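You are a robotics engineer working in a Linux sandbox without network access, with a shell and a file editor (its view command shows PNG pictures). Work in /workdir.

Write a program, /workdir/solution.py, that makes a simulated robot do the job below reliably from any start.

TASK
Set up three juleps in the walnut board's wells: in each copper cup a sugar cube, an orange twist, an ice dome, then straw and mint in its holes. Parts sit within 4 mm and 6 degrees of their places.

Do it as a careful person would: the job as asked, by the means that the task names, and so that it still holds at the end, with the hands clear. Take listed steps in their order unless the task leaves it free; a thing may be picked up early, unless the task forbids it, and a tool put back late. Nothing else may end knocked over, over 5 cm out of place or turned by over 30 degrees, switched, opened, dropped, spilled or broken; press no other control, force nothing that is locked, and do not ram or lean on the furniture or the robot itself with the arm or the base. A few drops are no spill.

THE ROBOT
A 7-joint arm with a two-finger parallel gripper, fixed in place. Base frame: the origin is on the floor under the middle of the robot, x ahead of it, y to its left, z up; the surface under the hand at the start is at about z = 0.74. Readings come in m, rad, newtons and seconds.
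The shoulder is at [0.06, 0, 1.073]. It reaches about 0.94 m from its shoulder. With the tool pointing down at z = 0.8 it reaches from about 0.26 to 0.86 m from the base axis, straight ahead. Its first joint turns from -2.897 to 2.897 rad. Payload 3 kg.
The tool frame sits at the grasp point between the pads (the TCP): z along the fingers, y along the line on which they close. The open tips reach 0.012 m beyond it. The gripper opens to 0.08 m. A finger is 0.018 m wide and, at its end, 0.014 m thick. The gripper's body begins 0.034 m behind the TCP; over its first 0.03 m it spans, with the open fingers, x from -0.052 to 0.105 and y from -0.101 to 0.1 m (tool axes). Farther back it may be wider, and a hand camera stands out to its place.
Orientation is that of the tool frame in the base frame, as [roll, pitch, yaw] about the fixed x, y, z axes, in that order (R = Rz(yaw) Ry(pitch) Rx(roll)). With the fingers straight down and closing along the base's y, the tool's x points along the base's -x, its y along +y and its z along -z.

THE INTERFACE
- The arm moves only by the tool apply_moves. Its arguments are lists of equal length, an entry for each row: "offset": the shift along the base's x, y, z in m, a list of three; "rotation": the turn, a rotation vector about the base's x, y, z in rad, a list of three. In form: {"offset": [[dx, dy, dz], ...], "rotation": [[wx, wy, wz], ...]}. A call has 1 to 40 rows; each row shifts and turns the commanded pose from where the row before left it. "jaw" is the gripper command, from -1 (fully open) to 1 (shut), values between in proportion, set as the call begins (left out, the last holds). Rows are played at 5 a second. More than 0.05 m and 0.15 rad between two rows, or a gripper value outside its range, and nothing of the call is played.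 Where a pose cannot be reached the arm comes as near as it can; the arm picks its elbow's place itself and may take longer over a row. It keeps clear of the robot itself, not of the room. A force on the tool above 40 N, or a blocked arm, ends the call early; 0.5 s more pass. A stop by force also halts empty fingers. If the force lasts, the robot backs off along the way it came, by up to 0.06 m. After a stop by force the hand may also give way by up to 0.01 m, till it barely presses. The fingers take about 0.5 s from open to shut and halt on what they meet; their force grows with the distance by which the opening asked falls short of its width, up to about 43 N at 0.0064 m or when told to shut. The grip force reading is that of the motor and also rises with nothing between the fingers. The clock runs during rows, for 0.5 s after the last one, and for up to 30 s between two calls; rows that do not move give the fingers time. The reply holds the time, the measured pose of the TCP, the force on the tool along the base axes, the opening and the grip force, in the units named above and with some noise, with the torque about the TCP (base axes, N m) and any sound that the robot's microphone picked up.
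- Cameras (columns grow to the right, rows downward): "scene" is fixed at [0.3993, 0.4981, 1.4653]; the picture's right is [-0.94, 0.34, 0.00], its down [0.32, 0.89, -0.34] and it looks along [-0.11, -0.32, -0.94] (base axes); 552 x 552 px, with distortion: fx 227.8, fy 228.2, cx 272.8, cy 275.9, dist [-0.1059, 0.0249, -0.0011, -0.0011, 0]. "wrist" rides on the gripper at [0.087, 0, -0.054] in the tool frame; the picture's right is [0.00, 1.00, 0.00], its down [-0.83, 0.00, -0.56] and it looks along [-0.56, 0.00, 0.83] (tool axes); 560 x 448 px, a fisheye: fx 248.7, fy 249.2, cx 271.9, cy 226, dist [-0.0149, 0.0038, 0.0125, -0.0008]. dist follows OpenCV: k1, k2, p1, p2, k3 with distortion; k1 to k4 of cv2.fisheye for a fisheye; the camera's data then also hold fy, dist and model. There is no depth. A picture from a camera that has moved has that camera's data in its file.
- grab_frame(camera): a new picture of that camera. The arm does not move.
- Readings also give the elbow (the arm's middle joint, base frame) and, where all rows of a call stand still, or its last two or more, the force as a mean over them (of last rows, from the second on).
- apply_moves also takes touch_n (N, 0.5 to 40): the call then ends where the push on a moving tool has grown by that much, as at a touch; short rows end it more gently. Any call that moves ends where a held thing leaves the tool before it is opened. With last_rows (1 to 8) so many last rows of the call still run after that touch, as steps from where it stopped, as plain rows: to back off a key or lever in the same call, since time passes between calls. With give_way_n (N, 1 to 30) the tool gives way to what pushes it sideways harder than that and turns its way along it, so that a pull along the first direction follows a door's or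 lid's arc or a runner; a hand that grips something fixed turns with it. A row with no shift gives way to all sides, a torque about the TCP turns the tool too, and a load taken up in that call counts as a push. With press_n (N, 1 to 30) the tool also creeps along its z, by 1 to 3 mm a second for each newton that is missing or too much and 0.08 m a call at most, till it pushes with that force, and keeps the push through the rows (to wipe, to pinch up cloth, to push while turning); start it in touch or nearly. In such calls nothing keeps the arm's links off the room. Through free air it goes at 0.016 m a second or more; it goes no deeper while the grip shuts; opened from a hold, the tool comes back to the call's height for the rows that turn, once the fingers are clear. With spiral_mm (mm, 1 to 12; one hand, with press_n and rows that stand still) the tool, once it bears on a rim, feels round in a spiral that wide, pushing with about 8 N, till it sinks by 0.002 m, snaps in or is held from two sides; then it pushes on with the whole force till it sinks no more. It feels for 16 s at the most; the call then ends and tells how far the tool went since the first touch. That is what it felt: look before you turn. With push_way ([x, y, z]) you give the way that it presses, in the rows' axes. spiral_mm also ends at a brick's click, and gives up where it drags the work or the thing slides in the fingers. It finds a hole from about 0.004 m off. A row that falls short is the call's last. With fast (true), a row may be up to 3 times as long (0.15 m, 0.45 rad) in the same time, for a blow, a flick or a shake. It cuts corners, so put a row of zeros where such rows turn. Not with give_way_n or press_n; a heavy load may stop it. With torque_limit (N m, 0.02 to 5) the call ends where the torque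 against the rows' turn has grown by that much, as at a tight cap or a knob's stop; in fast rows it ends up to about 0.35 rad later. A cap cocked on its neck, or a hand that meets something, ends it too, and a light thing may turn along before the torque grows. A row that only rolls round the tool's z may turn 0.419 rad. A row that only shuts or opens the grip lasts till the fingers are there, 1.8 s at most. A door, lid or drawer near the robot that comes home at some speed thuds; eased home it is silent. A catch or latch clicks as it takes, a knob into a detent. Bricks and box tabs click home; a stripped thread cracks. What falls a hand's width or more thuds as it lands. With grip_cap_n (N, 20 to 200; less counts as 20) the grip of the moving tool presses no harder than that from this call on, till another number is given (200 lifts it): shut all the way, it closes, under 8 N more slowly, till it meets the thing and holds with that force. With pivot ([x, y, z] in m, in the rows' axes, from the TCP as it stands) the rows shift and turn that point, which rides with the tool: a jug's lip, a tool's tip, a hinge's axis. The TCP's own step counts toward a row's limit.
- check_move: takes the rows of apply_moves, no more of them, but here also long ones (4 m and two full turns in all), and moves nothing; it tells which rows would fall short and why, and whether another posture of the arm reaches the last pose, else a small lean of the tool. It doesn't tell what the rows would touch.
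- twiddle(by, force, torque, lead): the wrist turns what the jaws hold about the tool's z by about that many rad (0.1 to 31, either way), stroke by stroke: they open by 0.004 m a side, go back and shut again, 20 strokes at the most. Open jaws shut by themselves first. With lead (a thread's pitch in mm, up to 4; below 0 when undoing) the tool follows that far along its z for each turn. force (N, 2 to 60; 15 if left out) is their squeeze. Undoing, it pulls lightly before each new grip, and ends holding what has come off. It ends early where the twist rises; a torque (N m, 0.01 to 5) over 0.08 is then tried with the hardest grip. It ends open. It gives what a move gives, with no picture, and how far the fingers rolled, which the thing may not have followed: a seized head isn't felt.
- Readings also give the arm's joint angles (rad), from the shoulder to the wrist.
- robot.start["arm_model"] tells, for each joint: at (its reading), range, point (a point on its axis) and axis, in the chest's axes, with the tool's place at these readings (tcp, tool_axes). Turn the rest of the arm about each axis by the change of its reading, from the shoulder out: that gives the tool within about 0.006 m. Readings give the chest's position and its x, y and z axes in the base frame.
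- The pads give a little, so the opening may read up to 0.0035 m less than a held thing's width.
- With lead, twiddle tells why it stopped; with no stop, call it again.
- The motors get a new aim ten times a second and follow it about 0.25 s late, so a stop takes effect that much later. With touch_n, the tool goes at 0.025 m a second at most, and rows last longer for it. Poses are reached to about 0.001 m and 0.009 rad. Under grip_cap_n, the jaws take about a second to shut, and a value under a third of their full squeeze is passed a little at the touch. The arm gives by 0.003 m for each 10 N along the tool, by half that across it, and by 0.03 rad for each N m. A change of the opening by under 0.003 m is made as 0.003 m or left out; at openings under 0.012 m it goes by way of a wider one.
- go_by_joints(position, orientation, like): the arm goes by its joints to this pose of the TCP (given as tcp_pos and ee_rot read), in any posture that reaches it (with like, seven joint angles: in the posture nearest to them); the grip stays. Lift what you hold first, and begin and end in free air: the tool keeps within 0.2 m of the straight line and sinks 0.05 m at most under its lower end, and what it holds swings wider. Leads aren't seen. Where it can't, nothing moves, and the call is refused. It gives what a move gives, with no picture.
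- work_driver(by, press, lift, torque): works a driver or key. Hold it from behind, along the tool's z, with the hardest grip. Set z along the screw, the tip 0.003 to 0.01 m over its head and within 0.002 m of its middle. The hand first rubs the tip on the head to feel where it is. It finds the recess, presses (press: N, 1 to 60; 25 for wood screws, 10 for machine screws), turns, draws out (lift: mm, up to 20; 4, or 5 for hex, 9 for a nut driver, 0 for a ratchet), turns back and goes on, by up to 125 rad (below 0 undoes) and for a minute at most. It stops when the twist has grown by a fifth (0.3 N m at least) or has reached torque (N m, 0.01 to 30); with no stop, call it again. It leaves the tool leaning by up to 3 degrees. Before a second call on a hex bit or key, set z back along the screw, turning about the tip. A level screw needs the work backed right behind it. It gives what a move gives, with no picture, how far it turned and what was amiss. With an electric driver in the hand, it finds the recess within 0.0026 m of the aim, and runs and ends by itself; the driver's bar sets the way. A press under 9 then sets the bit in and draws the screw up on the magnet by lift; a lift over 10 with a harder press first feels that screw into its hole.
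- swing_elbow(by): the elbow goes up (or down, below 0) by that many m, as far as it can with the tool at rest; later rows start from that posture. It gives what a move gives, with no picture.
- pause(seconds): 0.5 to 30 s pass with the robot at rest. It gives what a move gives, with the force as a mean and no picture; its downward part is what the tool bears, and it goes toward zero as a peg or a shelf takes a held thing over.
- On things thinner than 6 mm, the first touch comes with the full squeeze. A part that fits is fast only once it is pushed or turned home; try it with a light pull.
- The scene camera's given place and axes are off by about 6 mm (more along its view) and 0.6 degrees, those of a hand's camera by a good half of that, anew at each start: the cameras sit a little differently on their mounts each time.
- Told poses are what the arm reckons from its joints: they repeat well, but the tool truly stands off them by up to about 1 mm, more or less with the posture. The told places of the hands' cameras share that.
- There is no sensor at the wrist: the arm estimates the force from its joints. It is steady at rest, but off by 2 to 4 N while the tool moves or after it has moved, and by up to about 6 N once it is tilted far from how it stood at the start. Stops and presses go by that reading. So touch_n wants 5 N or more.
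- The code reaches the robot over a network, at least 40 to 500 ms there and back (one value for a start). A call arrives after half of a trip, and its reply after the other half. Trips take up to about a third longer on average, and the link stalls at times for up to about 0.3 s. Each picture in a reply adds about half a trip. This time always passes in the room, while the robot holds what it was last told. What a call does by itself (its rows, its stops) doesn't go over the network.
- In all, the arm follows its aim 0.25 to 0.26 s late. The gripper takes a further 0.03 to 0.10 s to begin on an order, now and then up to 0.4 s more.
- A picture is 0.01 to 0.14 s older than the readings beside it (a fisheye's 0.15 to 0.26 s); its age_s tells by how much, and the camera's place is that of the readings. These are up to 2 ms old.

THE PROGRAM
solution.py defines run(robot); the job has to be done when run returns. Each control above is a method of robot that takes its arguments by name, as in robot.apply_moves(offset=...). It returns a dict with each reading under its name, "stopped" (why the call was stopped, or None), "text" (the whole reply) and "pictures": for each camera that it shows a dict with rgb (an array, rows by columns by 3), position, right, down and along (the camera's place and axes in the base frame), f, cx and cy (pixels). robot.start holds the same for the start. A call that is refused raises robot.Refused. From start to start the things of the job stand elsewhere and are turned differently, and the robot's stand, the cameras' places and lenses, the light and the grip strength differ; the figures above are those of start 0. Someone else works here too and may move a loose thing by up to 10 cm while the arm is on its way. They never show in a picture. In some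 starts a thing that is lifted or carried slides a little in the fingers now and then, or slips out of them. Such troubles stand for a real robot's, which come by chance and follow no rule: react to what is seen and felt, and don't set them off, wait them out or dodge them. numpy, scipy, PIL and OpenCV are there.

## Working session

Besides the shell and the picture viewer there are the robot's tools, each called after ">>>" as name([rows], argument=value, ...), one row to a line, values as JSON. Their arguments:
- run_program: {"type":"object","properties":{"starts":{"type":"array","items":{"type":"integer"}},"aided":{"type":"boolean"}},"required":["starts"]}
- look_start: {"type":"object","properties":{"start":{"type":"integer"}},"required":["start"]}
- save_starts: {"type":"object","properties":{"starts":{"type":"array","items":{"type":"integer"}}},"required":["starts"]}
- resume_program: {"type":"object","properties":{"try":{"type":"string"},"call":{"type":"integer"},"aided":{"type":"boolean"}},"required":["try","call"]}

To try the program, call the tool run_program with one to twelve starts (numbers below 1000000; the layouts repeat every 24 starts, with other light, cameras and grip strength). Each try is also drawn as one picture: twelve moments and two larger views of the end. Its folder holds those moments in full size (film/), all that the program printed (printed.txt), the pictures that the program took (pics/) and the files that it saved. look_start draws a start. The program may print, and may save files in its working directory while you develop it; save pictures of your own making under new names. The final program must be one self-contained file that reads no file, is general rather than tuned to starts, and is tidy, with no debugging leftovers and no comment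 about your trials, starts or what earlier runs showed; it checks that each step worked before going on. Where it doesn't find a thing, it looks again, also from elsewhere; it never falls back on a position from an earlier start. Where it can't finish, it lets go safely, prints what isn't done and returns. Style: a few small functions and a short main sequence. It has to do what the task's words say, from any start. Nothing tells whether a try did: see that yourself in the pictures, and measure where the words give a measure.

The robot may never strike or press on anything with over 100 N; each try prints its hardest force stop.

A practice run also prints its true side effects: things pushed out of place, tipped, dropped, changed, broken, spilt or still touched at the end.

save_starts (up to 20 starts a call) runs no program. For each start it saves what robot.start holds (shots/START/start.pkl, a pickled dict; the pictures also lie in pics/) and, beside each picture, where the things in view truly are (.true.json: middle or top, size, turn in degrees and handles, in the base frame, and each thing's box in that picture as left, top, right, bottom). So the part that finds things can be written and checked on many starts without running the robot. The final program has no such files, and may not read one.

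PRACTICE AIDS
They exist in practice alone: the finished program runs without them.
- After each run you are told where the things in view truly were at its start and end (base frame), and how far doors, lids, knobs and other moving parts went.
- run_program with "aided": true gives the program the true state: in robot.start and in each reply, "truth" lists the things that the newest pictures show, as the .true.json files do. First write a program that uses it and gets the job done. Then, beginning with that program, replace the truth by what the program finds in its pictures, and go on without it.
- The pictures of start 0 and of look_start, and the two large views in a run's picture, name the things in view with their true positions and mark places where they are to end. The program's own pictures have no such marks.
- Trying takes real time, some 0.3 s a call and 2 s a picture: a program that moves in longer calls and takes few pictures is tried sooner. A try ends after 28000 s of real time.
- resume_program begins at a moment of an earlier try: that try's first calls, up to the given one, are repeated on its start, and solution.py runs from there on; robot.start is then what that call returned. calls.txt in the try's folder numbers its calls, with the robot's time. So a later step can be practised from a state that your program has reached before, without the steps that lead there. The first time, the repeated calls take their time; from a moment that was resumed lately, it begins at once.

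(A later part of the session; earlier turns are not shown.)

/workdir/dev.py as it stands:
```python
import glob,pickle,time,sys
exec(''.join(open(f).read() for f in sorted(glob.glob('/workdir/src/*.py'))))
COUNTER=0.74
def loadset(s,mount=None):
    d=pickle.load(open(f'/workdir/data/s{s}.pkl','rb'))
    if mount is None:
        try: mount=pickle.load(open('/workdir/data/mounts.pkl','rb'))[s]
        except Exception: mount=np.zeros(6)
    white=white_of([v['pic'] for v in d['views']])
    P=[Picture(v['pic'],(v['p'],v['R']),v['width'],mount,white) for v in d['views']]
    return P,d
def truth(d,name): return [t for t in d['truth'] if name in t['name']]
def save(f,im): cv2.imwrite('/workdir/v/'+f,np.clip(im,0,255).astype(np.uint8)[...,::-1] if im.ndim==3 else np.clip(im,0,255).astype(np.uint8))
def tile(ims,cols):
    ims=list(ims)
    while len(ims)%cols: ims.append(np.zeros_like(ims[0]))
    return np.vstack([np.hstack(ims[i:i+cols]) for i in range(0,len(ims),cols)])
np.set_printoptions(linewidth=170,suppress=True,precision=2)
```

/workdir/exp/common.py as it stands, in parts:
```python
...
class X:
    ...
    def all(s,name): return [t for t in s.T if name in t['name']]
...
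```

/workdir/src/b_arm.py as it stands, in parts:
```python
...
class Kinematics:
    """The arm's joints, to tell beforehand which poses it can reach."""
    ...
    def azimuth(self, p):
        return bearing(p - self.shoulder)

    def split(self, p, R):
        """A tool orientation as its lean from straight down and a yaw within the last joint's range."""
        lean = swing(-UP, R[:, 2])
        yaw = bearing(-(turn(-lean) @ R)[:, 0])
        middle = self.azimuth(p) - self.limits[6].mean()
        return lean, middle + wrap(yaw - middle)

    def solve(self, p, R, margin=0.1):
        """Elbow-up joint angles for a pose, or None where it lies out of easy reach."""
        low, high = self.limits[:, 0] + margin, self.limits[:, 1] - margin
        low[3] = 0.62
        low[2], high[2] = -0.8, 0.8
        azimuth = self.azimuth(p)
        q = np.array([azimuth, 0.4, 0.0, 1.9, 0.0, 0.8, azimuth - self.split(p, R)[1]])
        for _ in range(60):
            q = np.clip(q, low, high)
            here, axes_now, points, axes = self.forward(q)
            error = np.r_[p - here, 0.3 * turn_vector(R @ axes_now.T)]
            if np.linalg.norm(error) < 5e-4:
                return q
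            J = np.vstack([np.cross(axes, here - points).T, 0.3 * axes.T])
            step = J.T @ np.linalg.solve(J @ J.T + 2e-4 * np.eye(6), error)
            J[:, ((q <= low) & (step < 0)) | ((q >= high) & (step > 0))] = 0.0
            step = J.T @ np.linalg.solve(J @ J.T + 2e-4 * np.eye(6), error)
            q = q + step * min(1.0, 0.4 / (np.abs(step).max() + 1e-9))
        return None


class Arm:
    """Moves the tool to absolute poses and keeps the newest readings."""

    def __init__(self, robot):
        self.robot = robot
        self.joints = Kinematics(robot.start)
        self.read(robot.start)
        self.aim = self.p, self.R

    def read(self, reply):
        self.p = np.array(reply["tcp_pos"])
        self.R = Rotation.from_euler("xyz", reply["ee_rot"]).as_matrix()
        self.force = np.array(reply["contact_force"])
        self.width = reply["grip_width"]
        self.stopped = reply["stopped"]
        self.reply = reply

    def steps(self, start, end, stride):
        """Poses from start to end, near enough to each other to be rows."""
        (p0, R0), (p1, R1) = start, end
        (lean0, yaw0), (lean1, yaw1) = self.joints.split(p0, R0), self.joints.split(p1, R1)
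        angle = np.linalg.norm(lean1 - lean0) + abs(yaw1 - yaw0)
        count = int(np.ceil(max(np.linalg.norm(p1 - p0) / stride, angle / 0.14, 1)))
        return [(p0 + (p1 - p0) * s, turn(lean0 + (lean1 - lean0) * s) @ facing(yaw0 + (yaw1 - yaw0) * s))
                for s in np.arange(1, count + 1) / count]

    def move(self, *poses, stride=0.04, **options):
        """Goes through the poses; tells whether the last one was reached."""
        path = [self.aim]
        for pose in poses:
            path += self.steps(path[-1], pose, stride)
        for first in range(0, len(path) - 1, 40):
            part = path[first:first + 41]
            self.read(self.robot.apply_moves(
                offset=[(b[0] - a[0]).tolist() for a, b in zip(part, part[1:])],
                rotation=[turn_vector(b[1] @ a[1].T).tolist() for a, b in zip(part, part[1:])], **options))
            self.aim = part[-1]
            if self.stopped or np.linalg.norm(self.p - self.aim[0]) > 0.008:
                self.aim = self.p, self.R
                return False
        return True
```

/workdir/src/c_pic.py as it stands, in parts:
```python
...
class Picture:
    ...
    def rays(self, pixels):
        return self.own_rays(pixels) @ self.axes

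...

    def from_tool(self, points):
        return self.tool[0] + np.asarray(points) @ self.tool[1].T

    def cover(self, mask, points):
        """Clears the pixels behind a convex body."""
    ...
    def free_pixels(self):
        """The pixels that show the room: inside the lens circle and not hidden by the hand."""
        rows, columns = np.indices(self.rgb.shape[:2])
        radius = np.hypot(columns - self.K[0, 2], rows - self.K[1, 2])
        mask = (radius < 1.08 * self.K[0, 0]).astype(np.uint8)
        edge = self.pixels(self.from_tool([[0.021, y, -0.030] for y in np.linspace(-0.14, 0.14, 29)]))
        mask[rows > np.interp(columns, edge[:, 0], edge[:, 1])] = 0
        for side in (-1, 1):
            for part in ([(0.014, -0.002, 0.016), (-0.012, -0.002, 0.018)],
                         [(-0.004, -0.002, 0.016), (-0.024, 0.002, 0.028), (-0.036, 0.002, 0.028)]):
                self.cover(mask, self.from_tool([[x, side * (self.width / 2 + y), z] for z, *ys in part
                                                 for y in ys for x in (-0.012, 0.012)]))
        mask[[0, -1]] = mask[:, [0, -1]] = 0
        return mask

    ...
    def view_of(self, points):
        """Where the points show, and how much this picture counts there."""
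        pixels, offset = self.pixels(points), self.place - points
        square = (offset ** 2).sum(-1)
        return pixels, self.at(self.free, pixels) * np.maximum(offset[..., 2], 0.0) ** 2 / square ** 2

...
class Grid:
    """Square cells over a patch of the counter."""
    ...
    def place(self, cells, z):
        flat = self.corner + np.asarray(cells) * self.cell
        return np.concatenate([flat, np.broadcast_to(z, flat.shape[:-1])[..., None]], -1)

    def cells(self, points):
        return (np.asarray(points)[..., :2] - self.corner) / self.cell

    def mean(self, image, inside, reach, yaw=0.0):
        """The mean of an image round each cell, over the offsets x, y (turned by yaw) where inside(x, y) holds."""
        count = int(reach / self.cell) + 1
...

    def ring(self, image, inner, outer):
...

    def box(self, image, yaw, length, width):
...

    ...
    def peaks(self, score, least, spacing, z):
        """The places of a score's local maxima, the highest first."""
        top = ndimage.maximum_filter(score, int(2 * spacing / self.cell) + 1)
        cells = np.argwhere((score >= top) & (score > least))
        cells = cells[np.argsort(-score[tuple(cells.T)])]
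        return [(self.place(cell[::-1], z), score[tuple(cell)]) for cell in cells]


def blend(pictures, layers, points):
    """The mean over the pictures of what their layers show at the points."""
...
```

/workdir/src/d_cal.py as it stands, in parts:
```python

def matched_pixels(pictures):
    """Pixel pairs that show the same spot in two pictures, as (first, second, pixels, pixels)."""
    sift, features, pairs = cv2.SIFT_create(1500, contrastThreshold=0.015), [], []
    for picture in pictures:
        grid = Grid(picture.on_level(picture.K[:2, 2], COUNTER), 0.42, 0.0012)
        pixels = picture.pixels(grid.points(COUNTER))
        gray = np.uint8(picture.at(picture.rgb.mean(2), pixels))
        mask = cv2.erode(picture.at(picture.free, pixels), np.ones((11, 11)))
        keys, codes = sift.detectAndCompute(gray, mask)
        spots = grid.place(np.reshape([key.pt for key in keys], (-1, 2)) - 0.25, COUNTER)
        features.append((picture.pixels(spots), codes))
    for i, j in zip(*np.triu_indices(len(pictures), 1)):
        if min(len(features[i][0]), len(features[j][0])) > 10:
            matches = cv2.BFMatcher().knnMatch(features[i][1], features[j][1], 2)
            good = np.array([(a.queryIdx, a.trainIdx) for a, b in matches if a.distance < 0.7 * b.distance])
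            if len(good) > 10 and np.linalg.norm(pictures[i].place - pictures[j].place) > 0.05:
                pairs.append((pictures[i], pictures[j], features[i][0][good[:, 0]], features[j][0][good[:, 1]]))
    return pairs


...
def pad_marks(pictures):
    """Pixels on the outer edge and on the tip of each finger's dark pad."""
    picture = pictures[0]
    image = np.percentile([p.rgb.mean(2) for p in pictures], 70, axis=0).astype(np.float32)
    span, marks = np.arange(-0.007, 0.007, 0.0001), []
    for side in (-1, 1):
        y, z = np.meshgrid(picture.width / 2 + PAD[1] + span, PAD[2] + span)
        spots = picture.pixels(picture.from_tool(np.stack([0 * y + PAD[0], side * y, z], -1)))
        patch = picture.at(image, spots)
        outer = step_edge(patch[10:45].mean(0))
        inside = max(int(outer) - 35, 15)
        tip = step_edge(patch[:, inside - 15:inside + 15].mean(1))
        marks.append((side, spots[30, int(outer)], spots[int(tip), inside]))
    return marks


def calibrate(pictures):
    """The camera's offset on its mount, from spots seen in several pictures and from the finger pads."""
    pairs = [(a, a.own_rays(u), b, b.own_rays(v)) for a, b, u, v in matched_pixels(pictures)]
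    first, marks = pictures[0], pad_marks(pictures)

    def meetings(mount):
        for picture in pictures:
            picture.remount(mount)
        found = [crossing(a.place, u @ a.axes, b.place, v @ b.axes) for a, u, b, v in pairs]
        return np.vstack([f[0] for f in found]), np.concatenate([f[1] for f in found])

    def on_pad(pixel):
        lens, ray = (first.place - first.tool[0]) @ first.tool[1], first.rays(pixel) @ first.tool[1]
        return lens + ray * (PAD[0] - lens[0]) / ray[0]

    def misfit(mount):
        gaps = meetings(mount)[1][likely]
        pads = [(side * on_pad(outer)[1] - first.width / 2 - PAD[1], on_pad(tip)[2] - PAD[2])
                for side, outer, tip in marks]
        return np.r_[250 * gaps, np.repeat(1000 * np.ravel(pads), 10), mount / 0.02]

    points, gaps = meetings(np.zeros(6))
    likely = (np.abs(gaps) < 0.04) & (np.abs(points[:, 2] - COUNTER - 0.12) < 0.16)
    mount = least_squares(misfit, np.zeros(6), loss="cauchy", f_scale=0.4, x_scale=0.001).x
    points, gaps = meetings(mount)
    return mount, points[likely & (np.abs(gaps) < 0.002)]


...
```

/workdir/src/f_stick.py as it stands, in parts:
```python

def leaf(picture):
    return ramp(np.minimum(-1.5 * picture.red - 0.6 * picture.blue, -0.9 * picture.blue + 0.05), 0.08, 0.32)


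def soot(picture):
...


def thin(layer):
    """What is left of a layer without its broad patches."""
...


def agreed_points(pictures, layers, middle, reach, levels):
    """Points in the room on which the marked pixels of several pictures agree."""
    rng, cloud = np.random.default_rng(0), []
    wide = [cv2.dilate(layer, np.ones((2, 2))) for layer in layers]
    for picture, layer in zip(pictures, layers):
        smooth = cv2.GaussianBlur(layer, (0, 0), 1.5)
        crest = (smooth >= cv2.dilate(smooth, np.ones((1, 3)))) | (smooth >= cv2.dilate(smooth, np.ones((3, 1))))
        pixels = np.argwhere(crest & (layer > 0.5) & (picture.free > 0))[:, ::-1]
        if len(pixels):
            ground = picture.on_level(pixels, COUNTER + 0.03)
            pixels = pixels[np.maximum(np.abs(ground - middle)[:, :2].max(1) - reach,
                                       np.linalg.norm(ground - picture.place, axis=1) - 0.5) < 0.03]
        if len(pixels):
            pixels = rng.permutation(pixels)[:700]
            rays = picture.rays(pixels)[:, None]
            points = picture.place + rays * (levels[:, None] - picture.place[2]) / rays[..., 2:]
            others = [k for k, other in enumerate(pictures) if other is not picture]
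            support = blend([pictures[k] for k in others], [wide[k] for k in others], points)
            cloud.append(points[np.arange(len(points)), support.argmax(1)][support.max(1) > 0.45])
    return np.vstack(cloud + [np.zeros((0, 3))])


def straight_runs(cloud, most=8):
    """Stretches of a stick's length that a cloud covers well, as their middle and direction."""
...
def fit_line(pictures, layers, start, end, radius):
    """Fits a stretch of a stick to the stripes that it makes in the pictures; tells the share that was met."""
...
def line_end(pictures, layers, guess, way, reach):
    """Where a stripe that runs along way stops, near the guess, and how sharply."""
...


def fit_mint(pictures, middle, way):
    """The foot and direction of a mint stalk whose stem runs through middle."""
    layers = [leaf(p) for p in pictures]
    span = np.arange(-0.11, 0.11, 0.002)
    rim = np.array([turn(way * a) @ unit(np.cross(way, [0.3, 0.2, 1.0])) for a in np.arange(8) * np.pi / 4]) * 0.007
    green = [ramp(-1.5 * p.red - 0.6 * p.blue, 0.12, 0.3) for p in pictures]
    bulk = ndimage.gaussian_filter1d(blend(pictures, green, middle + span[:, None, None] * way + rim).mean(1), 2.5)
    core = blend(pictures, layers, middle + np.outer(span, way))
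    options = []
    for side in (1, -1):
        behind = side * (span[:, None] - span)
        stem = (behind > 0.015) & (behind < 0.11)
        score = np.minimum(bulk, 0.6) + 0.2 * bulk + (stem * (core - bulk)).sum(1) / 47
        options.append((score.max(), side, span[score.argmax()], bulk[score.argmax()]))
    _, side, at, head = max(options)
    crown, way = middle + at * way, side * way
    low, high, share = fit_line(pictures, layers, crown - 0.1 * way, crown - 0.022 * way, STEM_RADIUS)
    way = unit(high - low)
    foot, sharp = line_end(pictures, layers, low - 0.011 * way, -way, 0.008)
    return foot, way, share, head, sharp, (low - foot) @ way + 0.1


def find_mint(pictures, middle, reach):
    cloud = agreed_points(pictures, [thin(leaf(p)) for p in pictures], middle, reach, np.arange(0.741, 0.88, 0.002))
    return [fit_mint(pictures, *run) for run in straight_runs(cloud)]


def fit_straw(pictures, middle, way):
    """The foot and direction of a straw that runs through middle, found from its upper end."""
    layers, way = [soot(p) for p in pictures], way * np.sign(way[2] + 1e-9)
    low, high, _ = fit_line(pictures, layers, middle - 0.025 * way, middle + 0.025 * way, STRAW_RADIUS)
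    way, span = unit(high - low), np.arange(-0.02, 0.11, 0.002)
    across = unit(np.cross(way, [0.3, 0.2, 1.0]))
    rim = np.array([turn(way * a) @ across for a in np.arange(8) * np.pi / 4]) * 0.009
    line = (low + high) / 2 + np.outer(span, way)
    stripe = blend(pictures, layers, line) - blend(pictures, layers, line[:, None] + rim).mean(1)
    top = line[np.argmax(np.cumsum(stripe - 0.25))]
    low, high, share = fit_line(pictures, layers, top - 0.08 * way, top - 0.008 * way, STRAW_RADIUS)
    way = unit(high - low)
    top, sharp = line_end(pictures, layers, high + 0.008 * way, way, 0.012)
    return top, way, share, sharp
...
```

>>> run_program(starts=[17], aided=true)

```text
start 17: the program ran to its end; ended at 47 s after 43 calls; force stops 0; side effects: jl straw2 broken; picture: runs/022_start17/film.png
truly, at the start (base frame, m): walnut serving board middle [0.56, 0.12, 0.751], turned -90.0 degrees; copper julep cup middle [0.612, 0.33, 0.787], turned -146.0 degrees; white sugar cube middle [0.484, -0.078, 0.751], turned -96.0 degrees; orange twist middle [0.479, -0.124, 0.751], turned -102.0 degrees; crushed ice dome middle [0.68, 0.223, 0.784], turned -90.0 degrees; black paper straw middle [0.776, -0.057, 0.808], turned -85.0 degrees; mint stalk middle [0.436, 0.128, 0.749], turned -136.0 degrees; copper julep cup middle [0.779, 0.131, 0.787], turned -84.0 degrees; white sugar cube middle [0.53, -0.084, 0.751], turned -89.0 degrees; orange twist middle [0.525, -0.129, 0.751], turned -96.0 degrees; crushed ice dome middle [0.68, 0.135, 0.784], turned -90.0 degrees; black paper straw middle [0.78, -0.107, 0.808], turned -85.0 degrees; mint stalk middle [0.788, 0.234, 0.749], turned 28.0 degrees; copper julep cup middle [0.717,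 0.347, 0.787], turned 100.0 degrees; white sugar cube middle [0.577, -0.089, 0.751], turned -82.0 degrees; orange twist middle [0.572, -0.135, 0.751], turned -90.0 degrees
truly, at the end (base frame, m): walnut serving board middle [0.56, 0.12, 0.751], turned -90.0 degrees; copper julep cup middle [0.612, 0.33, 0.787], turned -146.0 degrees; white sugar cube middle [0.484, -0.078, 0.751], turned -96.0 degrees; crushed ice dome middle [0.68, 0.223, 0.784], turned -90.0 degrees; black paper straw middle [0.776, -0.057, 0.808], turned -84.0 degrees; mint stalk middle [0.436, 0.128, 0.749], turned -136.0 degrees; copper julep cup middle [0.779, 0.131, 0.787], turned -84.0 degrees; white sugar cube middle [0.53, -0.084, 0.751], turned -89.0 degrees; orange twist middle [0.525, -0.129, 0.751], turned -96.0 degrees; crushed ice dome middle [0.68, 0.135, 0.784], turned -90.0 degrees; black paper straw middle [0.78, -0.107, 0.808], turned -84.0 degrees; mint stalk middle [0.788, 0.234, 0.749], turned 28.0 degrees; copper julep cup middle [0.717, 0.347, 0.787], turned 100.0 degrees; white sugar cube middle [0.577, -0.089, 0.751], turned -82.0 degrees; orange twist middle [0.572, -0.135, 0.751], turned -90.0 degrees; crushed ice dome middle [0.68, 0.047, 0.784], turned -90.0 degrees
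grip 0.0075 t 8.0 [ 0.7764 -0.0567  0.8624] F [0.2 0.4 0.9] w 0.0081 0.1 None 
  up t 8.8 [ 0.7762 -0.0569  0.88  ] F [-1.1 -0.9  0.3] w 0.0081 0.1 None 
    
[[0.746, 0.871]]
grip 0.0070 t 13.6 [ 0.7763 -0.0569  0.8631] F [-0.9  0.6  0.9] w 0.0081 0.0 None 
  up t 14.5 [ 0.776  -0.057   0.8802] F [1.  0.7 0.1] w 0.0081 0.0 None 
    
[[0.746, 0.871]]
grip 0.0066 t 19.1 [ 0.7764 -0.0569  0.8627] F [-0.7  0.9  0.4] w 0.007 1.3 None 
  up t 20.0 [ 0.7758 -0.0569  0.8794] F [-0.9 -0.9 -0.3] w 0.007 1.2 None 
    
[[0.763, 0.888]]
grip 0.0062 t 29.6 [ 0.7805 -0.1069  0.8629] F [-0.1  0.7  1.4] w 0.007 2.2 None 
  up t 30.6 [ 0.7802 -0.1065  0.8798] F [-1.1  0.1 -0.2] w 0.007 2.6 None 
    
[[0.763, 0.888]]
grip 0.0056 t 40.8 [ 0.7841 -0.1568  0.8621] F [ 0.  -2.2  1.8] w 0.0063 0.1 None 
  up t 41.7 [ 0.7835 -0.1566  0.8794] F [0.7 0.5 0.4] w 0.0063 0.0 None 
     turn about the tool's z of: [2.618, -3.665] chest position: [0.0002, -0.0001, 1.0729] chest axes: [[1.0, 0.0, 0.0], [0.0, 1.0, 0.0], [0.0, 0.0, 1.0]]
[[0.746, 0.871]]
{'name': 'mint stalk', 'centre': [0.436, 0.128, 0.749], 'size': [0.033, 0.031, 0.124], 'yaw': -136.0, 'tilt': 83, 'foot_top_z': [0.726, 0.772]}
{'name': 'mint stalk', 'centre': [0.788, 0.234, 0.749], 'size': [0.033, 0.031, 0.124], 'yaw': 28.0, 'tilt': 83, 'foot_top_z': [0.726, 0.772]}
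```

```bash
cd /workdir && df -h . | tail -1 && du -sh runs && mkdir -p old && cp -r src old/src1 && cat > src/a_geom.py <<'E'
"""Sets up three juleps in the walnut board's wells, as the recipe card shows them.

The hand camera surveys the counter and finds the parts. Each part is then looked at closely, gripped in
a way that keeps the hand clear at both ends, put in its place and checked there.
"""
from collections import namedtuple

import cv2
import numpy as np
from scipy import ndimage
from scipy.optimize import least_squares
from scipy.spatial.transform import Rotation

UP = np.array([0.0, 0.0, 1.0])
TOOL_DOWN = np.diag([-1.0, 1.0, -1.0])
LENS = np.array([0.087, 0.0, -0.054])      # the hand camera's nominal place in the tool frame
PAD = (0.009, 0.0092, 0.0094)              # a finger pad's half width, thickness and reach beyond the TCP
FINGERTIP = 0.012

COUNTER = 0.74
FLOOR = 0.004                              # the thickness of a cup's floor, of the dish and of the ice pan
BOARD_SIZE = (0.135, 0.0475, 0.022)        # half length, half width, height
WELL_PITCH, WELL_RADIUS, WELL_DEPTH = 0.088, 0.0264, 0.010
CUP_HEIGHT, CUP_MOUTH = 0.095, 0.0282
HOLE_HEIGHT, HOLE_OFFSET, HOLE_RADIUS = 0.078, 0.0125, 0.0041
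CUBE_SIDE, TWIST_TOP = 0.015, 0.0115
STICK, CROWN = 0.1245, 0.110               # the length of a straw or stalk; where a stalk's leaves sit
STRAW_RADIUS, STEM_RADIUS = 0.0035, 0.0022

# outline: (height, radius) pairs. seat: where its foot belongs, in the frame of what carries it.
# grips: (height, tilt of the tool) pairs, the best first. sides: from how many sides it can be gripped.
# turns: in how many positions round its axis it looks the same. width: between the pads. opening: to reach round it.
Kind = namedtuple("Kind", "name outline seat grips sides turns width opening")
ROUND = 24
BOARD = Kind("walnut board", None, None, None, 0, 2, 0.0, 0.0)
CUP = Kind("copper cup", ((0, 0.026), (CUP_HEIGHT, 0.030)), (0, 0, BOARD_SIZE[2] - WELL_DEPTH),
           [(0.082, tilt) for tilt in (0, 0.2, -0.2, 0.4, -0.4, 0.6)], ROUND, ROUND, 0.060, 0.072)
CUBE = Kind("sugar cube", ((0, 0.0105), (CUBE_SIDE, 0.0105)), (0, -0.009, FLOOR), [(0.017, 0)], 4, 4, 0.015, 0.024)
TWIST = Kind("orange twist", ((0, 0.012), (0.014, 0.012)), (0, 0.0095, FLOOR), [(0.0145, 0)], 2, 1, 0.0148, 0.023)
DOME = Kind("ice dome", ((0, 0.023), (0.05, 0.026), (0.052, 0.029), (0.066, 0.026), (0.076, 0.016), (0.08, 0.003)),
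            (0, 0, 0.045), [(0.058, tilt) for tilt in (0, 0.15, -0.15, 0.3, -0.3)], ROUND, 2, 0.058, 0.068)
STRAW = Kind("straw", ((0, STRAW_RADIUS), (STICK, STRAW_RADIUS)), (HOLE_OFFSET, 0, 0.022),
             [(0.111, tilt) for tilt in (0, 0.2, -0.15, 0.4, 0.6)], ROUND, ROUND, 0.007, 0.018)
MINT = Kind("mint stalk", ((0, STEM_RADIUS), (0.098, STEM_RADIUS), (0.104, 0.013), (CROWN, 0.0165), (0.118, 0.013),
                           (STICK, 0.003)), (-HOLE_OFFSET, 0, 0.022),
            [(0.080, 1.05), (0.076, 0.85), (0.084, 1.25), (0.066, 1.05), (0.086, 1.45)], ROUND, ROUND, 0.0044, 0.016)


# ------------------------------------------------------------------ geometry

def unit(v):
    v = np.asarray(v, float)
    return v / (np.linalg.norm(v, axis=-1, keepdims=True) + 1e-12)


def turn(vector):
    return cv2.Rodrigues(np.asarray(vector, float))[0]


def turn_vector(matrix):
    return Rotation.from_matrix(matrix).as_rotvec()


def wrap(angle, period=2 * np.pi):
    return (angle + period / 2) % period - period / 2


def heading(angle):
    return np.array([np.cos(angle), np.sin(angle), 0.0])


def bearing(v):
    return np.arctan2(v[1], v[0])


def at_height(p, z):
    return np.array([p[0], p[1], z])


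def apart(a, b):
    """Distance between two places, seen from above."""
    return np.hypot(a[0] - b[0], a[1] - b[1])


def facing(yaw, tilt=0.0):
    """Tool axes with the fingers down, the camera looking along yaw, and the fingers tilted that way."""
    return turn(yaw * UP) @ turn([0.0, -tilt, 0.0]) @ TOOL_DOWN


def swing(a, b):
    """The shortest rotation vector that turns direction a into direction b."""
    axis = np.cross(a, b)
    return unit(axis) * np.arctan2(np.linalg.norm(axis), np.dot(a, b))


def ramp(x, low, high):
    """Goes from 0 at low to 1 at high."""
    return np.clip((x - low) / (high - low), 0.0, 1.0)


def circle(count):
    """Level directions all round."""
    angles = np.arange(count) * 2 * np.pi / count
    return np.c_[np.cos(angles), np.sin(angles), np.zeros(count)]


def ring_round(way, radius):
    """Eight offsets round a direction."""
    return radius * circle(8) @ turn(swing(UP, way)).T


def box_skin(low, high, step):
    """Points on the faces of a box."""
    axes = [np.linspace(a, b, int(abs(b - a) / step) + 2) for a, b in zip(low, high)]
    points = np.stack(np.meshgrid(*axes), -1).reshape(-1, 3)
    return points[((points == low) | (points == high)).any(1)]


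class Pose(namedtuple("Pose", "p R")):
    """A place and three axes. pose @ other chains poses, pose(points) carries points out of its frame."""

    def __matmul__(self, other):
        return Pose(self.p + self.R @ other.p, self.R @ other.R)

    def __call__(self, points):
        return self.p + np.asarray(points) @ self.R.T

    def inverse(self):
        return Pose(-self.p @ self.R, self.R.T)

    def shifted(self, by):
        return Pose(self.p + by, self.R)

    def backed(self, by):
        return self.shifted(-by * self.R[:, 2])

    def spun(self, angle):
        return Pose(self.p, self.R @ turn(angle * UP))


class Part:
    """A thing of the job. Its frame sits under its middle, z along its axis, x to the right once it is in place."""

    def __init__(self, kind, foot, yaw=0.0, way=UP, quality=1.0):
        self.kind, self.quality = kind, quality
        self.pose = Pose(np.array(foot, float), turn(swing(UP, way)) @ turn(yaw * UP))

    foot = property(lambda self: self.pose.p)
    way = property(lambda self: self.pose.R[:, 2])
    yaw = property(lambda self: bearing(self.pose.R[:, 0]))
    middle = property(lambda self: self.pose(UP * (self.kind.outline[-1][0] / 2 if self.kind.outline else 0.0)))

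    def face(self, yaw):
        """Of the positions in which it looks the same, takes the one nearest to yaw."""
        self.pose = self.pose.spun(yaw + wrap(self.yaw - yaw, 2 * np.pi / self.kind.turns) - self.yaw)
        return self


def skin(kind, step=0.0015):
    """Points on the surface of a thing, in its own frame."""
    if kind is BOARD:
        return box_skin([-BOARD_SIZE[0], -BOARD_SIZE[1], BOARD_SIZE[2]], BOARD_SIZE, step)
    corners = np.array([(0.0, 0.0), *kind.outline, (kind.outline[-1][0], 0.0)])
    rings = np.vstack([np.linspace(a, b, int(np.linalg.norm(b - a) / step) + 2) for a, b in zip(corners, corners[1:])])
    return np.vstack([height * UP + radius * circle(int(2 * np.pi * radius / step) + 3) for height, radius in rings])
E
python - <<'E'
import re
s=open('/workdir/src/b_arm.py').read()
i=s.index('class Arm:')
s=s[:i]+'''class Arm:
    """Moves the tool to absolute poses and keeps the newest readings."""

    def __init__(self, robot):
        self.robot = robot
        self.joints = Kinematics(robot.start)
        self.read(robot.start)
        self.aim = self.pose

    def read(self, reply):
        self.pose = Pose(np.array(reply["tcp_pos"]), Rotation.from_euler("xyz", reply["ee_rot"]).as_matrix())
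        self.width, self.squeeze = reply["grip_width"], reply["finger_force"]

    def steps(self, start, end, stride):
        """Poses from start to end, near enough to each other to be rows."""
        (lean0, yaw0), (lean1, yaw1) = self.joints.split(start), self.joints.split(end)
        angle = np.linalg.norm(lean1 - lean0) + abs(yaw1 - yaw0)
        count = int(np.ceil(max(np.linalg.norm(end.p - start.p) / stride, angle / 0.14, 1)))
        return [Pose(start.p + (end.p - start.p) * s,
                     turn(lean0 + (lean1 - lean0) * s) @ facing(yaw0 + (yaw1 - yaw0) * s))
                for s in np.arange(1, count + 1) / count]

    def move(self, *poses, stride=0.04, **options):
        """Goes through the poses; tells whether the last one was reached."""
        path = [self.aim]
        for pose in poses:
            path += self.steps(path[-1], pose, stride)
        for first in range(0, len(path) - 1, 40):
            part = path[first:first + 41]
            reply = self.robot.apply_moves(
                offset=[(b.p - a.p).tolist() for a, b in zip(part, part[1:])],
                rotation=[turn_vector(b.R @ a.R.T).tolist() for a, b in zip(part, part[1:])], **options)
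            self.read(reply)
            self.aim = part[-1]
            if reply["stopped"] or np.linalg.norm(self.pose.p - self.aim.p) > 0.008:
                self.aim = self.pose
                return False
        return True

    def feel(self, *poses):
        """Goes slowly through the poses; tells whether it got there without touching anything."""
        return self.move(*poses, touch_n=6)

    def open(self, width):
        self.move(self.aim, self.aim, jaw=float(np.clip(1 - width / 0.04, -1, 1)), grip_cap_n=20)
'''
s=s.replace('''    def split(self, p, R):
        """A tool orientation as its lean from straight down and a yaw within the last joint's range."""
        lean = swing(-UP, R[:, 2])
        yaw = bearing(-(turn(-lean) @ R)[:, 0])
        middle = self.azimuth(p) - self.limits[6].mean()''','''    def split(self, pose):
        """A tool orientation as its lean from straight down and a yaw within the last joint's range."""
        lean = swing(-UP, pose.R[:, 2])
        yaw = bearing(-(turn(-lean) @ pose.R)[:, 0])
        middle = self.azimuth(pose.p) - self.limits[6].mean()''')
s=s.replace('def solve(self, p, R, margin=0.1):','def solve(self, pose, margin=0.1):').replace('''        azimuth = self.azimuth(p)
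        q = np.array([azimuth, 0.4, 0.0, 1.9, 0.0, 0.8, azimuth - self.split(p, R)[1]])''','''        azimuth = self.azimuth(pose.p)
        q = np.array([azimuth, 0.4, 0.0, 1.9, 0.0, 0.8, azimuth - self.split(pose)[1]])''').replace('np.r_[p - here, 0.3 * turn_vector(R @ axes_now.T)]','np.r_[pose.p - here, 0.3 * turn_vector(pose.R @ axes_now.T)]')
open('/workdir/src/b_arm.py','w').write(s)
s=open('/workdir/src/c_pic.py').read()
s=s.replace('''    def from_tool(self, points):
        return self.tool[0] + np.asarray(points) @ self.tool[1].T

''','').replace('self.from_tool(','self.tool(')
open('/workdir/src/c_pic.py','w').write(s)
s=open('/workdir/src/d_cal.py').read()
s=s.replace('picture.from_tool(','picture.tool(').replace('(first.place - first.tool[0]) @ first.tool[1], first.rays(pixel) @ first.tool[1]','first.tool.inverse()(first.place), first.rays(pixel) @ first.tool.R')
s=s.replace('''    mount = least_squares(misfit, np.zeros(6), loss="cauchy", f_scale=0.4, x_scale=0.001).x
    points, gaps = meetings(mount)
    return mount, points[likely & (np.abs(gaps) < 0.002)]''','''    mount = least_squares(misfit, np.zeros(6), loss="cauchy", f_scale=0.4, x_scale=0.001).x
    meetings(mount)
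    return mount''')
s=s.replace('\n\ndef matched_pixels','\n\n# ------------------------------------------------------------------ the camera\'s mount\n\ndef matched_pixels',1)
open('/workdir/src/d_cal.py','w').write(s)
s=open('/workdir/dev.py').read()
s=s.replace("(v['p'],v['R'])","Pose(v['p'],v['R'])")
open('/workdir/dev.py','w').write(s)
E
cat > src/e_find.py <<'E'


# ------------------------------------------------------------------ finding things by their edges

def steepest(profiles, span):
    """Where each profile rises most steeply, and by how much per metre."""
    slope = ndimage.gaussian_filter1d(profiles, 1.5, order=1, mode="nearest") / (span[1] - span[0])
    rows, best = np.arange(len(slope)), np.clip(slope.argmax(1), 1, len(span) - 2)
    before, top, after = slope[rows, best - 1], slope[rows, best], slope[rows, best + 1]
    shift = np.clip(0.5 * (before - after) / np.minimum(before - 2 * top + after, -1e-9), -1, 1)
    return span[best] + shift * (span[1] - span[0]), top


def fit_outline(pictures, outline, guess, slack, reaches=(0.005, 0.0025), shows=None):
    """Fits an outline's figures to dark-to-bright edges; tells the share of the outline that was met.

    outline(figures) gives level edges as points, each with the direction to its brighter side.
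    """
    figures = guess = np.array(guess, float)
    slack = np.array(slack)
    for reach in reaches:
        points, normals = outline(figures)
        span, marks = np.linspace(-reach, reach, 21), []
        for picture in pictures:
            pixels, weight = picture.view_of(points[:, None] + span[:, None] * normals[:, None])
            offset, rise = steepest(picture.at(picture.gray, pixels), span)
            weight = weight.min(1) * (shows(picture, points, normals) if shows else 1.0)
            marks += [np.c_[np.arange(len(points)), np.tile(picture.place, (len(points), 1)),
                            points + offset[:, None] * normals, weight, rise][weight > 0]]
        marks = np.vstack(marks)
        if len(marks) < 12:
            return guess, 0.0
        index, lens, spot, clear = marks[:, 0].astype(int), marks[:, 1:4], marks[:, 4:7], ramp(marks[:, 8], 4, 20)
        weight = marks[:, 7] / marks[:, 7].max()

        def gaps(figures):
            points, normals = (part[index] for part in outline(figures))
            met = lens + (spot - lens) * ((points[:, 2] - lens[:, 2]) / (spot[:, 2] - lens[:, 2]))[:, None]
            return ((met - points) * normals).sum(1) / 0.0005

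        def misfit(figures):
            gap = gaps(figures)
            return np.r_[np.sqrt(weight * clear) * gap / (1 + gap ** 2) ** 0.35, (figures - guess) / slack]

        figures = least_squares(misfit, figures, x_scale=slack, max_nfev=30).x
    return figures, np.average(clear * (np.abs(gaps(figures)) < 2), weights=weight)


def rectangle(half_length, half_width, step):
    """Points round a rectangle, short of its corners, with their outward directions."""
    points, normals = [], []
    for side in (-1, 1):
        for t in np.linspace(-0.75, 0.75, max(int(1.5 * half_length / step), 5)):
            points.append([t * half_length, side * half_width, 0.0])
            normals.append([0.0, side, 0.0])
        for t in np.linspace(-0.75, 0.75, max(int(1.5 * half_width / step), 5)):
            points.append([side * half_length, t * half_width, 0.0])
            normals.append([side, 0.0, 0.0])
    return np.array(points), np.array(normals)


def far_side(picture, points, normals):
    """Tells which edges of a top face stand free against what lies behind them."""
    return ((points - picture.place) * normals).sum(1) > 0.0


def fit_board(pictures, middle, yaw):
    points, normals = rectangle(*BOARD_SIZE[:2], 0.004)
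    sides, ways = len(points), circle(36)
    points = np.vstack([points] + [ways * WELL_RADIUS + [k * WELL_PITCH, 0, 0] for k in (-1, 0, 1)])
    normals = np.vstack([normals, ways, ways, ways])
    well = np.arange(len(points)) >= sides

    def outline(f):
        grown = points + normals * np.where(well, f[4], f[3])[:, None]
        return grown @ turn(f[2] * UP).T + [f[0], f[1], COUNTER + BOARD_SIZE[2]], normals @ turn(f[2] * UP).T

    f, share = fit_outline(pictures, outline, [*middle[:2], yaw, 0, 0], [0.01, 0.01, 0.1, 1e-4, 1e-4],
                           (0.008, 0.004, 0.0025), lambda *edge: far_side(*edge) | well)
    return Part(BOARD, at_height(f, COUNTER), f[2], quality=share)


def find_boards(pictures, middle, reach):
    grid, (length, width, height) = Grid(middle, reach + BOARD_SIZE[0], 0.003), BOARD_SIZE
    walnut = blend(pictures, [ramp(p.red, 0.07, 0.15) * ramp(p.light, -0.15, -0.35) * ramp(p.blue, -0.42, -0.28)
                              for p in pictures], grid.points(COUNTER + height))
    score, middle, yaw = grid.best(
        lambda yaw: 3 * grid.box(walnut, yaw, length, width) - 2 * grid.box(walnut, yaw, length + 0.01, width + 0.01),
        np.radians(np.arange(0, 180, 2)), COUNTER)
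    return sure([fit_board(pictures, middle, yaw)] if score > 0.6 else [], 0.35)


def sure(parts, least):
    """The parts that were seen well enough, the best first, each once."""
    kept = []
    for part in sorted(parts, key=lambda part: -part.quality):
        if part.quality >= least and all(np.linalg.norm(part.middle - other.middle) > 0.008 for other in kept):
            kept.append(part)
    return kept


def fit_cup(pictures, rim):
    ways = circle(48)
    f, share = fit_outline(pictures, lambda f: (f[:3] + ways * f[3], ways), [*rim, CUP_MOUTH],
                           [0.01, 0.01, 0.002, 0.0003])
    return Part(CUP, f[:3] - CUP_HEIGHT * UP, quality=share)


def find_cups(pictures, middle, reach, floor=COUNTER):
    grid = Grid(middle, reach + 0.035, 0.002)
    inside = blend(pictures, [ramp(p.light, -0.7, -1.4) * ramp(p.red - p.blue, 0.0, 0.2) for p in pictures],
                   grid.points(floor + CUP_HEIGHT))
    score = grid.ring(inside, 0.019, 0.026) - grid.ring(inside, 0.030, 0.035)
    return sure([fit_cup(pictures, rim) for rim in grid.peaks(score, 0.3, 0.03, floor + CUP_HEIGHT)], 0.5)


def fit_dome(pictures, middle, yaw):
    ways, side = np.tile(circle(20), (2, 1)), np.repeat([-1.0, 1.0], 20)
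    slope = np.outer(0.45 * side * ways[:, 0], UP)

    def outline(f):
        points = np.outer(side * HOLE_OFFSET, [1, 0, 0]) + (ways - slope) * f[4]
        return points @ turn(f[3] * UP).T + f[:3], ways @ turn(f[3] * UP).T

    f, share = fit_outline(pictures, outline, [*middle, yaw, HOLE_RADIUS], [0.005, 0.005, 0.002, 0.3, 0.0003],
                           (0.003, 0.002))
    return Part(DOME, f[:3] - HOLE_HEIGHT * UP, f[3], quality=share)


def find_domes(pictures, middle, reach, floor=COUNTER + FLOOR):
    grid, z = Grid(middle, reach + 0.022, 0.0012), floor + HOLE_HEIGHT
    gray, cool = cv2.split(blend(pictures, [np.dstack([p.gray, p.blue - p.red]) for p in pictures], grid.points(z)))
    around = grid.ring(gray, 0.006, 0.009)
    score = (1 - grid.ring(gray, 0.0, 0.0035) / (around + 0.05)) * ramp(around, 0.35, 0.6)
    holes = grid.peaks(score * ramp(grid.ring(cool, 0.006, 0.009), 0.02, 0.1), 0.15, 0.006, z)
    return sure([fit_dome(pictures, (a + b) / 2, bearing(b - a)) for i, a in enumerate(holes) for b in holes[:i]
                 if abs(apart(a, b) - 2 * HOLE_OFFSET) < 0.004], 0.7)


def fit_cube(pictures, top):
    grid, half = Grid(top, 0.02, 0.0005), CUBE_SIDE / 2
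    gray = blend(pictures, [p.gray for p in pictures], grid.points(top[2]))
    _, top, yaw = grid.best(lambda yaw: grid.box(gray, yaw, half, half) - grid.box(gray, yaw, 0.01, 0.01),
                            np.radians(np.arange(0, 90, 5)), top[2])
    points, normals = rectangle(half, half, 0.001)

    def outline(f):
        return (points + normals * f[4]) @ turn(f[3] * UP).T + f[:3], -normals @ turn(f[3] * UP).T

    f, share = fit_outline(pictures, outline, [*top, yaw, 0.0], [0.003, 0.003, 0.0005, 0.2, 0.0003], (0.002, 0.0015),
                           lambda picture, points, normals: np.where(far_side(picture, points, -normals), 1.0, 0.3))
    return Part(CUBE, f[:3] - CUBE_SIDE * UP, f[3], quality=share)


def find_cubes(pictures, middle, reach, floor=COUNTER + FLOOR):
    grid = Grid(middle, reach + 0.017, 0.0012)
    white = blend(pictures, [np.minimum(p.gray, 1.1) * ramp(p.red - p.blue, 0.3, 0.15) for p in pictures],
                  grid.points(floor + CUBE_SIDE))
    score = grid.ring(white, 0.0, 0.006) - grid.ring(white, 0.012, 0.017)
    return sure([fit_cube(pictures, top) for top in grid.peaks(score, 0.25, 0.008, floor + CUBE_SIDE)], 0.72)


def peel(picture):
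    return ramp(picture.red, 0.15, 0.4) * ramp(picture.blue, -0.15, -0.5)


def fit_twist(pictures, top):
    grid = Grid(top, 0.022, 0.0005)
    orange = blend(pictures, [peel(p) * np.minimum(p.gray / 0.5, 1.2) for p in pictures], grid.points(top[2]))

    def bands(x, y):
        return (abs(y) < 0.0075) & (abs(abs(x + 0.21 * y) - 0.005) < 0.0042)

    def beside(x, y):
        return (abs(y) < 0.011) & (abs(x + 0.21 * y) < 0.013) & ~bands(x, y)

    score, top, yaw = grid.best(
        lambda yaw: grid.mean(orange, bands, 0.015, yaw) - grid.mean(orange, beside, 0.019, yaw),
        np.radians(np.arange(0, 180, 3)), top[2])
    tails = [top + side * turn(yaw * UP) @ [0.011, 0.003, 0.0] - 0.008 * UP for side in (1, -1)]
    pale = blend(pictures, [p.gray * ramp(p.blue, 0.0, -0.15) * (1 - peel(p)) for p in pictures], np.array(tails))
    yaw += np.pi * (pale[1] > pale[0])
    return Part(TWIST, top + 0.0012 * heading(yaw) - TWIST_TOP * UP, yaw, quality=score)


def find_twists(pictures, middle, reach, floor=COUNTER + FLOOR):
    grid = Grid(middle, reach + 0.018, 0.0012)
    orange = blend(pictures, [peel(p) for p in pictures], grid.points(floor + TWIST_TOP))
    score = grid.ring(orange, 0.0, 0.007) - 1.5 * grid.ring(orange, 0.014, 0.018)
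    return sure([fit_twist(pictures, top) for top in grid.peaks(score, 0.5, 0.008, floor + TWIST_TOP)], 0.45)
E
python - <<'E'
s=open('/workdir/src/c_pic.py').read()
s=s.replace("return [(self.place(cell[::-1], z), score[tuple(cell)]) for cell in cells]","return [self.place(cell[::-1], z) for cell in cells[:12]]")
open('/workdir/src/c_pic.py','w').write(s)
s=open('/workdir/src/f_stick.py').read()
s=s[:s.index('def fit_mint')]
s=s.replace('\n\ndef leaf','\n\n# ------------------------------------------------------------------ finding straws and stalks\n\ndef leaf',1)
s+='''def fit_mint(pictures, middle, way):
    """The stalk whose stem runs through middle."""
    layers, span = [leaf(p) for p in pictures], np.arange(-0.11, 0.11, 0.002)
    line = middle + np.outer(span, way)
    green = [ramp(-1.5 * p.red - 0.6 * p.blue, 0.12, 0.3) for p in pictures]
    bulk = ndimage.gaussian_filter1d(blend(pictures, green, line[:, None] + ring_round(way, 0.007)).mean(1), 2.5)
    core, options = blend(pictures, layers, line), []
    for side in (1, -1):
        behind = side * (span[:, None] - span)
        stem = (behind > 0.015) & (behind < CROWN)
        score = np.minimum(bulk, 0.6) + 0.2 * bulk + (stem * (core - bulk)).sum(1) / 47
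        options.append((score.max(), side, score.argmax()))
    _, side, at = max(options)
    low, high, share = fit_line(pictures, layers, line[at] - 0.1 * side * way, line[at] - 0.022 * side * way, STEM_RADIUS)
    way = unit(high - low)
    foot, sharp = line_end(pictures, layers, low - 0.011 * way, -way, 0.008)
    if sharp < 0.3:
        foot = low + (0.1 - CROWN) * way
    return Part(MINT, foot, way=way, quality=share * (bulk[at] > 0.3))


def find_mint(pictures, middle, reach):
    cloud = agreed_points(pictures, [thin(leaf(p)) for p in pictures], middle, reach + 0.06)
    return sure([fit_mint(pictures, *run) for run in straight_runs(cloud)], 0.42)


def fit_straw(pictures, middle, way):
    """The straw that runs through middle, measured from its upper end."""
    layers, way = [soot(p) for p in pictures], way * np.sign(way[2] + 1e-9)
    low, high, _ = fit_line(pictures, layers, middle - 0.025 * way, middle + 0.025 * way, STRAW_RADIUS)
    way = unit(high - low)
    line = (low + high) / 2 + np.outer(np.arange(-0.02, 0.11, 0.002), way)
    stripe = blend(pictures, layers, line) - blend(pictures, layers, line[:, None] + ring_round(way, 0.009)).mean(1)
    top = line[np.argmax(np.cumsum(stripe - 0.25))]
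    low, high, share = fit_line(pictures, layers, top - 0.08 * way, top - 0.008 * way, STRAW_RADIUS)
    way = unit(high - low)
    top, _ = line_end(pictures, layers, high + 0.008 * way, way, 0.012)
    foot = top - STICK * way
    if way[2] > 0.95 and abs(foot[2] - COUNTER - 0.012) < 0.014:
        return Part(STRAW, foot + (COUNTER + 0.006 - foot[2]) * way, way=way, quality=share)
    return Part(STRAW, foot, way=way, quality=0.0)


def find_straws(pictures, middle, reach):
    cloud = agreed_points(pictures, [thin(soot(p)) for p in pictures], middle, reach)
    return sure([fit_straw(pictures, *run) for run in straight_runs(cloud)], 0.6)


FINDERS = {BOARD.name: find_boards, CUP.name: find_cups, CUBE.name: find_cubes, TWIST.name: find_twists,
           DOME.name: find_domes, STRAW.name: find_straws, MINT.name: find_mint}


def find(kind, pictures, middle, reach):
    """The loose things of a kind that the pictures show within reach of a place, the best seen first."""
    return [part for part in FINDERS[kind.name](pictures, middle, reach) if apart(part.middle, middle) < reach]
'''
s=s.replace('def agreed_points(pictures, layers, middle, reach, levels):','def agreed_points(pictures, layers, middle, reach):').replace('''    rng, cloud = np.random.default_rng(0), []
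    wide''','''    rng, cloud, levels = np.random.default_rng(0), [], COUNTER + np.arange(0.001, 0.14, 0.002)
    wide''')
open('/workdir/src/f_stick.py','w').write(s)
E
cat > t12.py <<'E'
from dev import *
for s in map(int,sys.argv[1:]):
    P,d=loadset(s); o,n=d['o'],d['n']; mid=o-0.1*heading(n)-0.03*heading(n+np.pi/2); print(s)
    for kind in (BOARD,CUP,CUBE,TWIST,DOME,STRAW,MINT):
        t=time.time(); F=find(kind,P[7:],mid,0.45); T=truth(d,kind.name.split()[-1] if kind is not MINT else 'mint')
        def err(f):
            e=min([f.middle-x['centre'] for x in T],key=np.linalg.norm); return str(np.round(e*1e3).astype(int)) if np.linalg.norm(e)<0.02 else '@'+str(np.round(f.middle*1e3).astype(int))
        print('  ',kind.name,'%.0fs'%(time.time()-t),' '.join('%s q%.2f'%(err(f),f.quality) for f in F))
E
python t12.py 51 57 64 70
```

```text
/dev/vda        252G  2.8G   79G   4% /
922M	runs
51
   walnut board 2s [  0  -1 -11] q0.62
   copper cup 1s [0 0 0] q0.79 [ 1 -1 -1] q0.75 [0 0 0] q0.74
   sugar cube 3s [ 0 -1  0] q0.98 [ 0 -1  0] q0.97 [ 0 -1  0] q0.96
   orange twist 2s [0 0 0] q0.74 @[747 299 751] q0.71 [0 0 0] q0.70
   ice dome 2s [ 1 -1  0] q0.95 [ 1 -1  0] q0.94 [1 0 0] q0.92
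   straw 5s @[876 350 808] q0.89 [ 0 -1  0] q0.88 [ 1 -1  0] q0.88
   mint stalk 3s [ 0 -3  0] q0.98 [-1 -1  1] q0.97 @[583 157 750] q0.96
57
   walnut board 1s [  0   0 -11] q0.79
   copper cup 1s [0 0 0] q0.85 [ 1  0 -1] q0.82 [0 0 0] q0.82
   sugar cube 3s [0 0 0] q0.98 [1 0 0] q0.98 [0 0 0] q0.98
   orange twist 2s [0 0 0] q0.73 [1 0 0] q0.73 [0 0 0] q0.72
   ice dome 2s [ 0 -1  0] q0.97 [ 0 -1  0] q0.96 @[464 553 783] q0.96
   straw 4s [1 0 0] q0.94 @[667 461 808] q0.87 [1 0 0] q0.86
   mint stalk 2s [ 2 -1  0] q0.98 [0 1 0] q0.98 @[636 538 750] q0.58
64
   walnut board 1s [  1  -1 -11] q0.67
   copper cup 1s [ 1 -1 -1] q0.83 [ 1  0 -1] q0.82 [1 0 0] q0.80
   sugar cube 2s [ 1 -1 -1] q0.99 [ 1  0 -1] q0.99 [ 0  0 -1] q0.98
   orange twist 2s [2 0 0] q0.74 [1 0 0] q0.73 [1 1 0] q0.72
   ice dome 2s @[680 197 783] q0.97 [ 0  0 -1] q0.96 [ 0  0 -1] q0.95
   straw 4s [0 0 0] q0.92 [1 0 0] q0.91 @[770  11 808] q0.90
   mint stalk 3s [-1  0 -1] q0.93 [ 0 -2  0] q0.93 @[769 204 753] q0.82
70
   walnut board 1s [  0   0 -11] q0.72
   copper cup 1s [ 0  0 -1] q0.78 [1 1 0] q0.77 [0 0 0] q0.70
   sugar cube 3s [-1  0  0] q0.99 [0 0 0] q0.99 [0 1 0] q0.99
   orange twist 2s [0 1 0] q0.72 [-1  0  0] q0.72 [-1  0  0] q0.71
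   ice dome 2s @[680  13 784] q0.95 [ 0  0 -1] q0.95 [0 0 0] q0.95
   straw 4s @[ 790 -159  808] q0.91 [-1  0  0] q0.86 [-1  0  0] q0.82
   mint stalk 2s [-1 -2  0] q0.90 [ 0 -2  0] q0.79 @[ 742 -159  814] q0.54
```

```bash
cd /workdir && ls src exp && wc -l src/*.py && cat src/g_room.py | head -12
```

```text
exp:
common.py
e1.py
e2.py
e3.py
e4.py
e5.py
e6.py
e7.py
s1.py

src:
a_geom.py
b_arm.py
c_pic.py
d_cal.py
e_find.py
f_stick.py
g_room.py
  165 src/a_geom.py
  103 src/b_arm.py
  138 src/c_pic.py
   89 src/d_cal.py
  190 src/e_find.py
  159 src/f_stick.py
   46 src/g_room.py
  890 total


# ------------------------------------------------------------------ what stands on the counter

class Pair:
    """The heights that two pictures, taken side by side from one level, show by stereo."""
    CELL, FLOOR, RANGE = 0.0013, COUNTER - 0.012, 128

    def __init__(self, a, b):
        self.lens, base = a.place, apart(a.place, b.place)
        self.along = heading(bearing(b.place - a.place))
        self.across = np.cross(UP, self.along)
```

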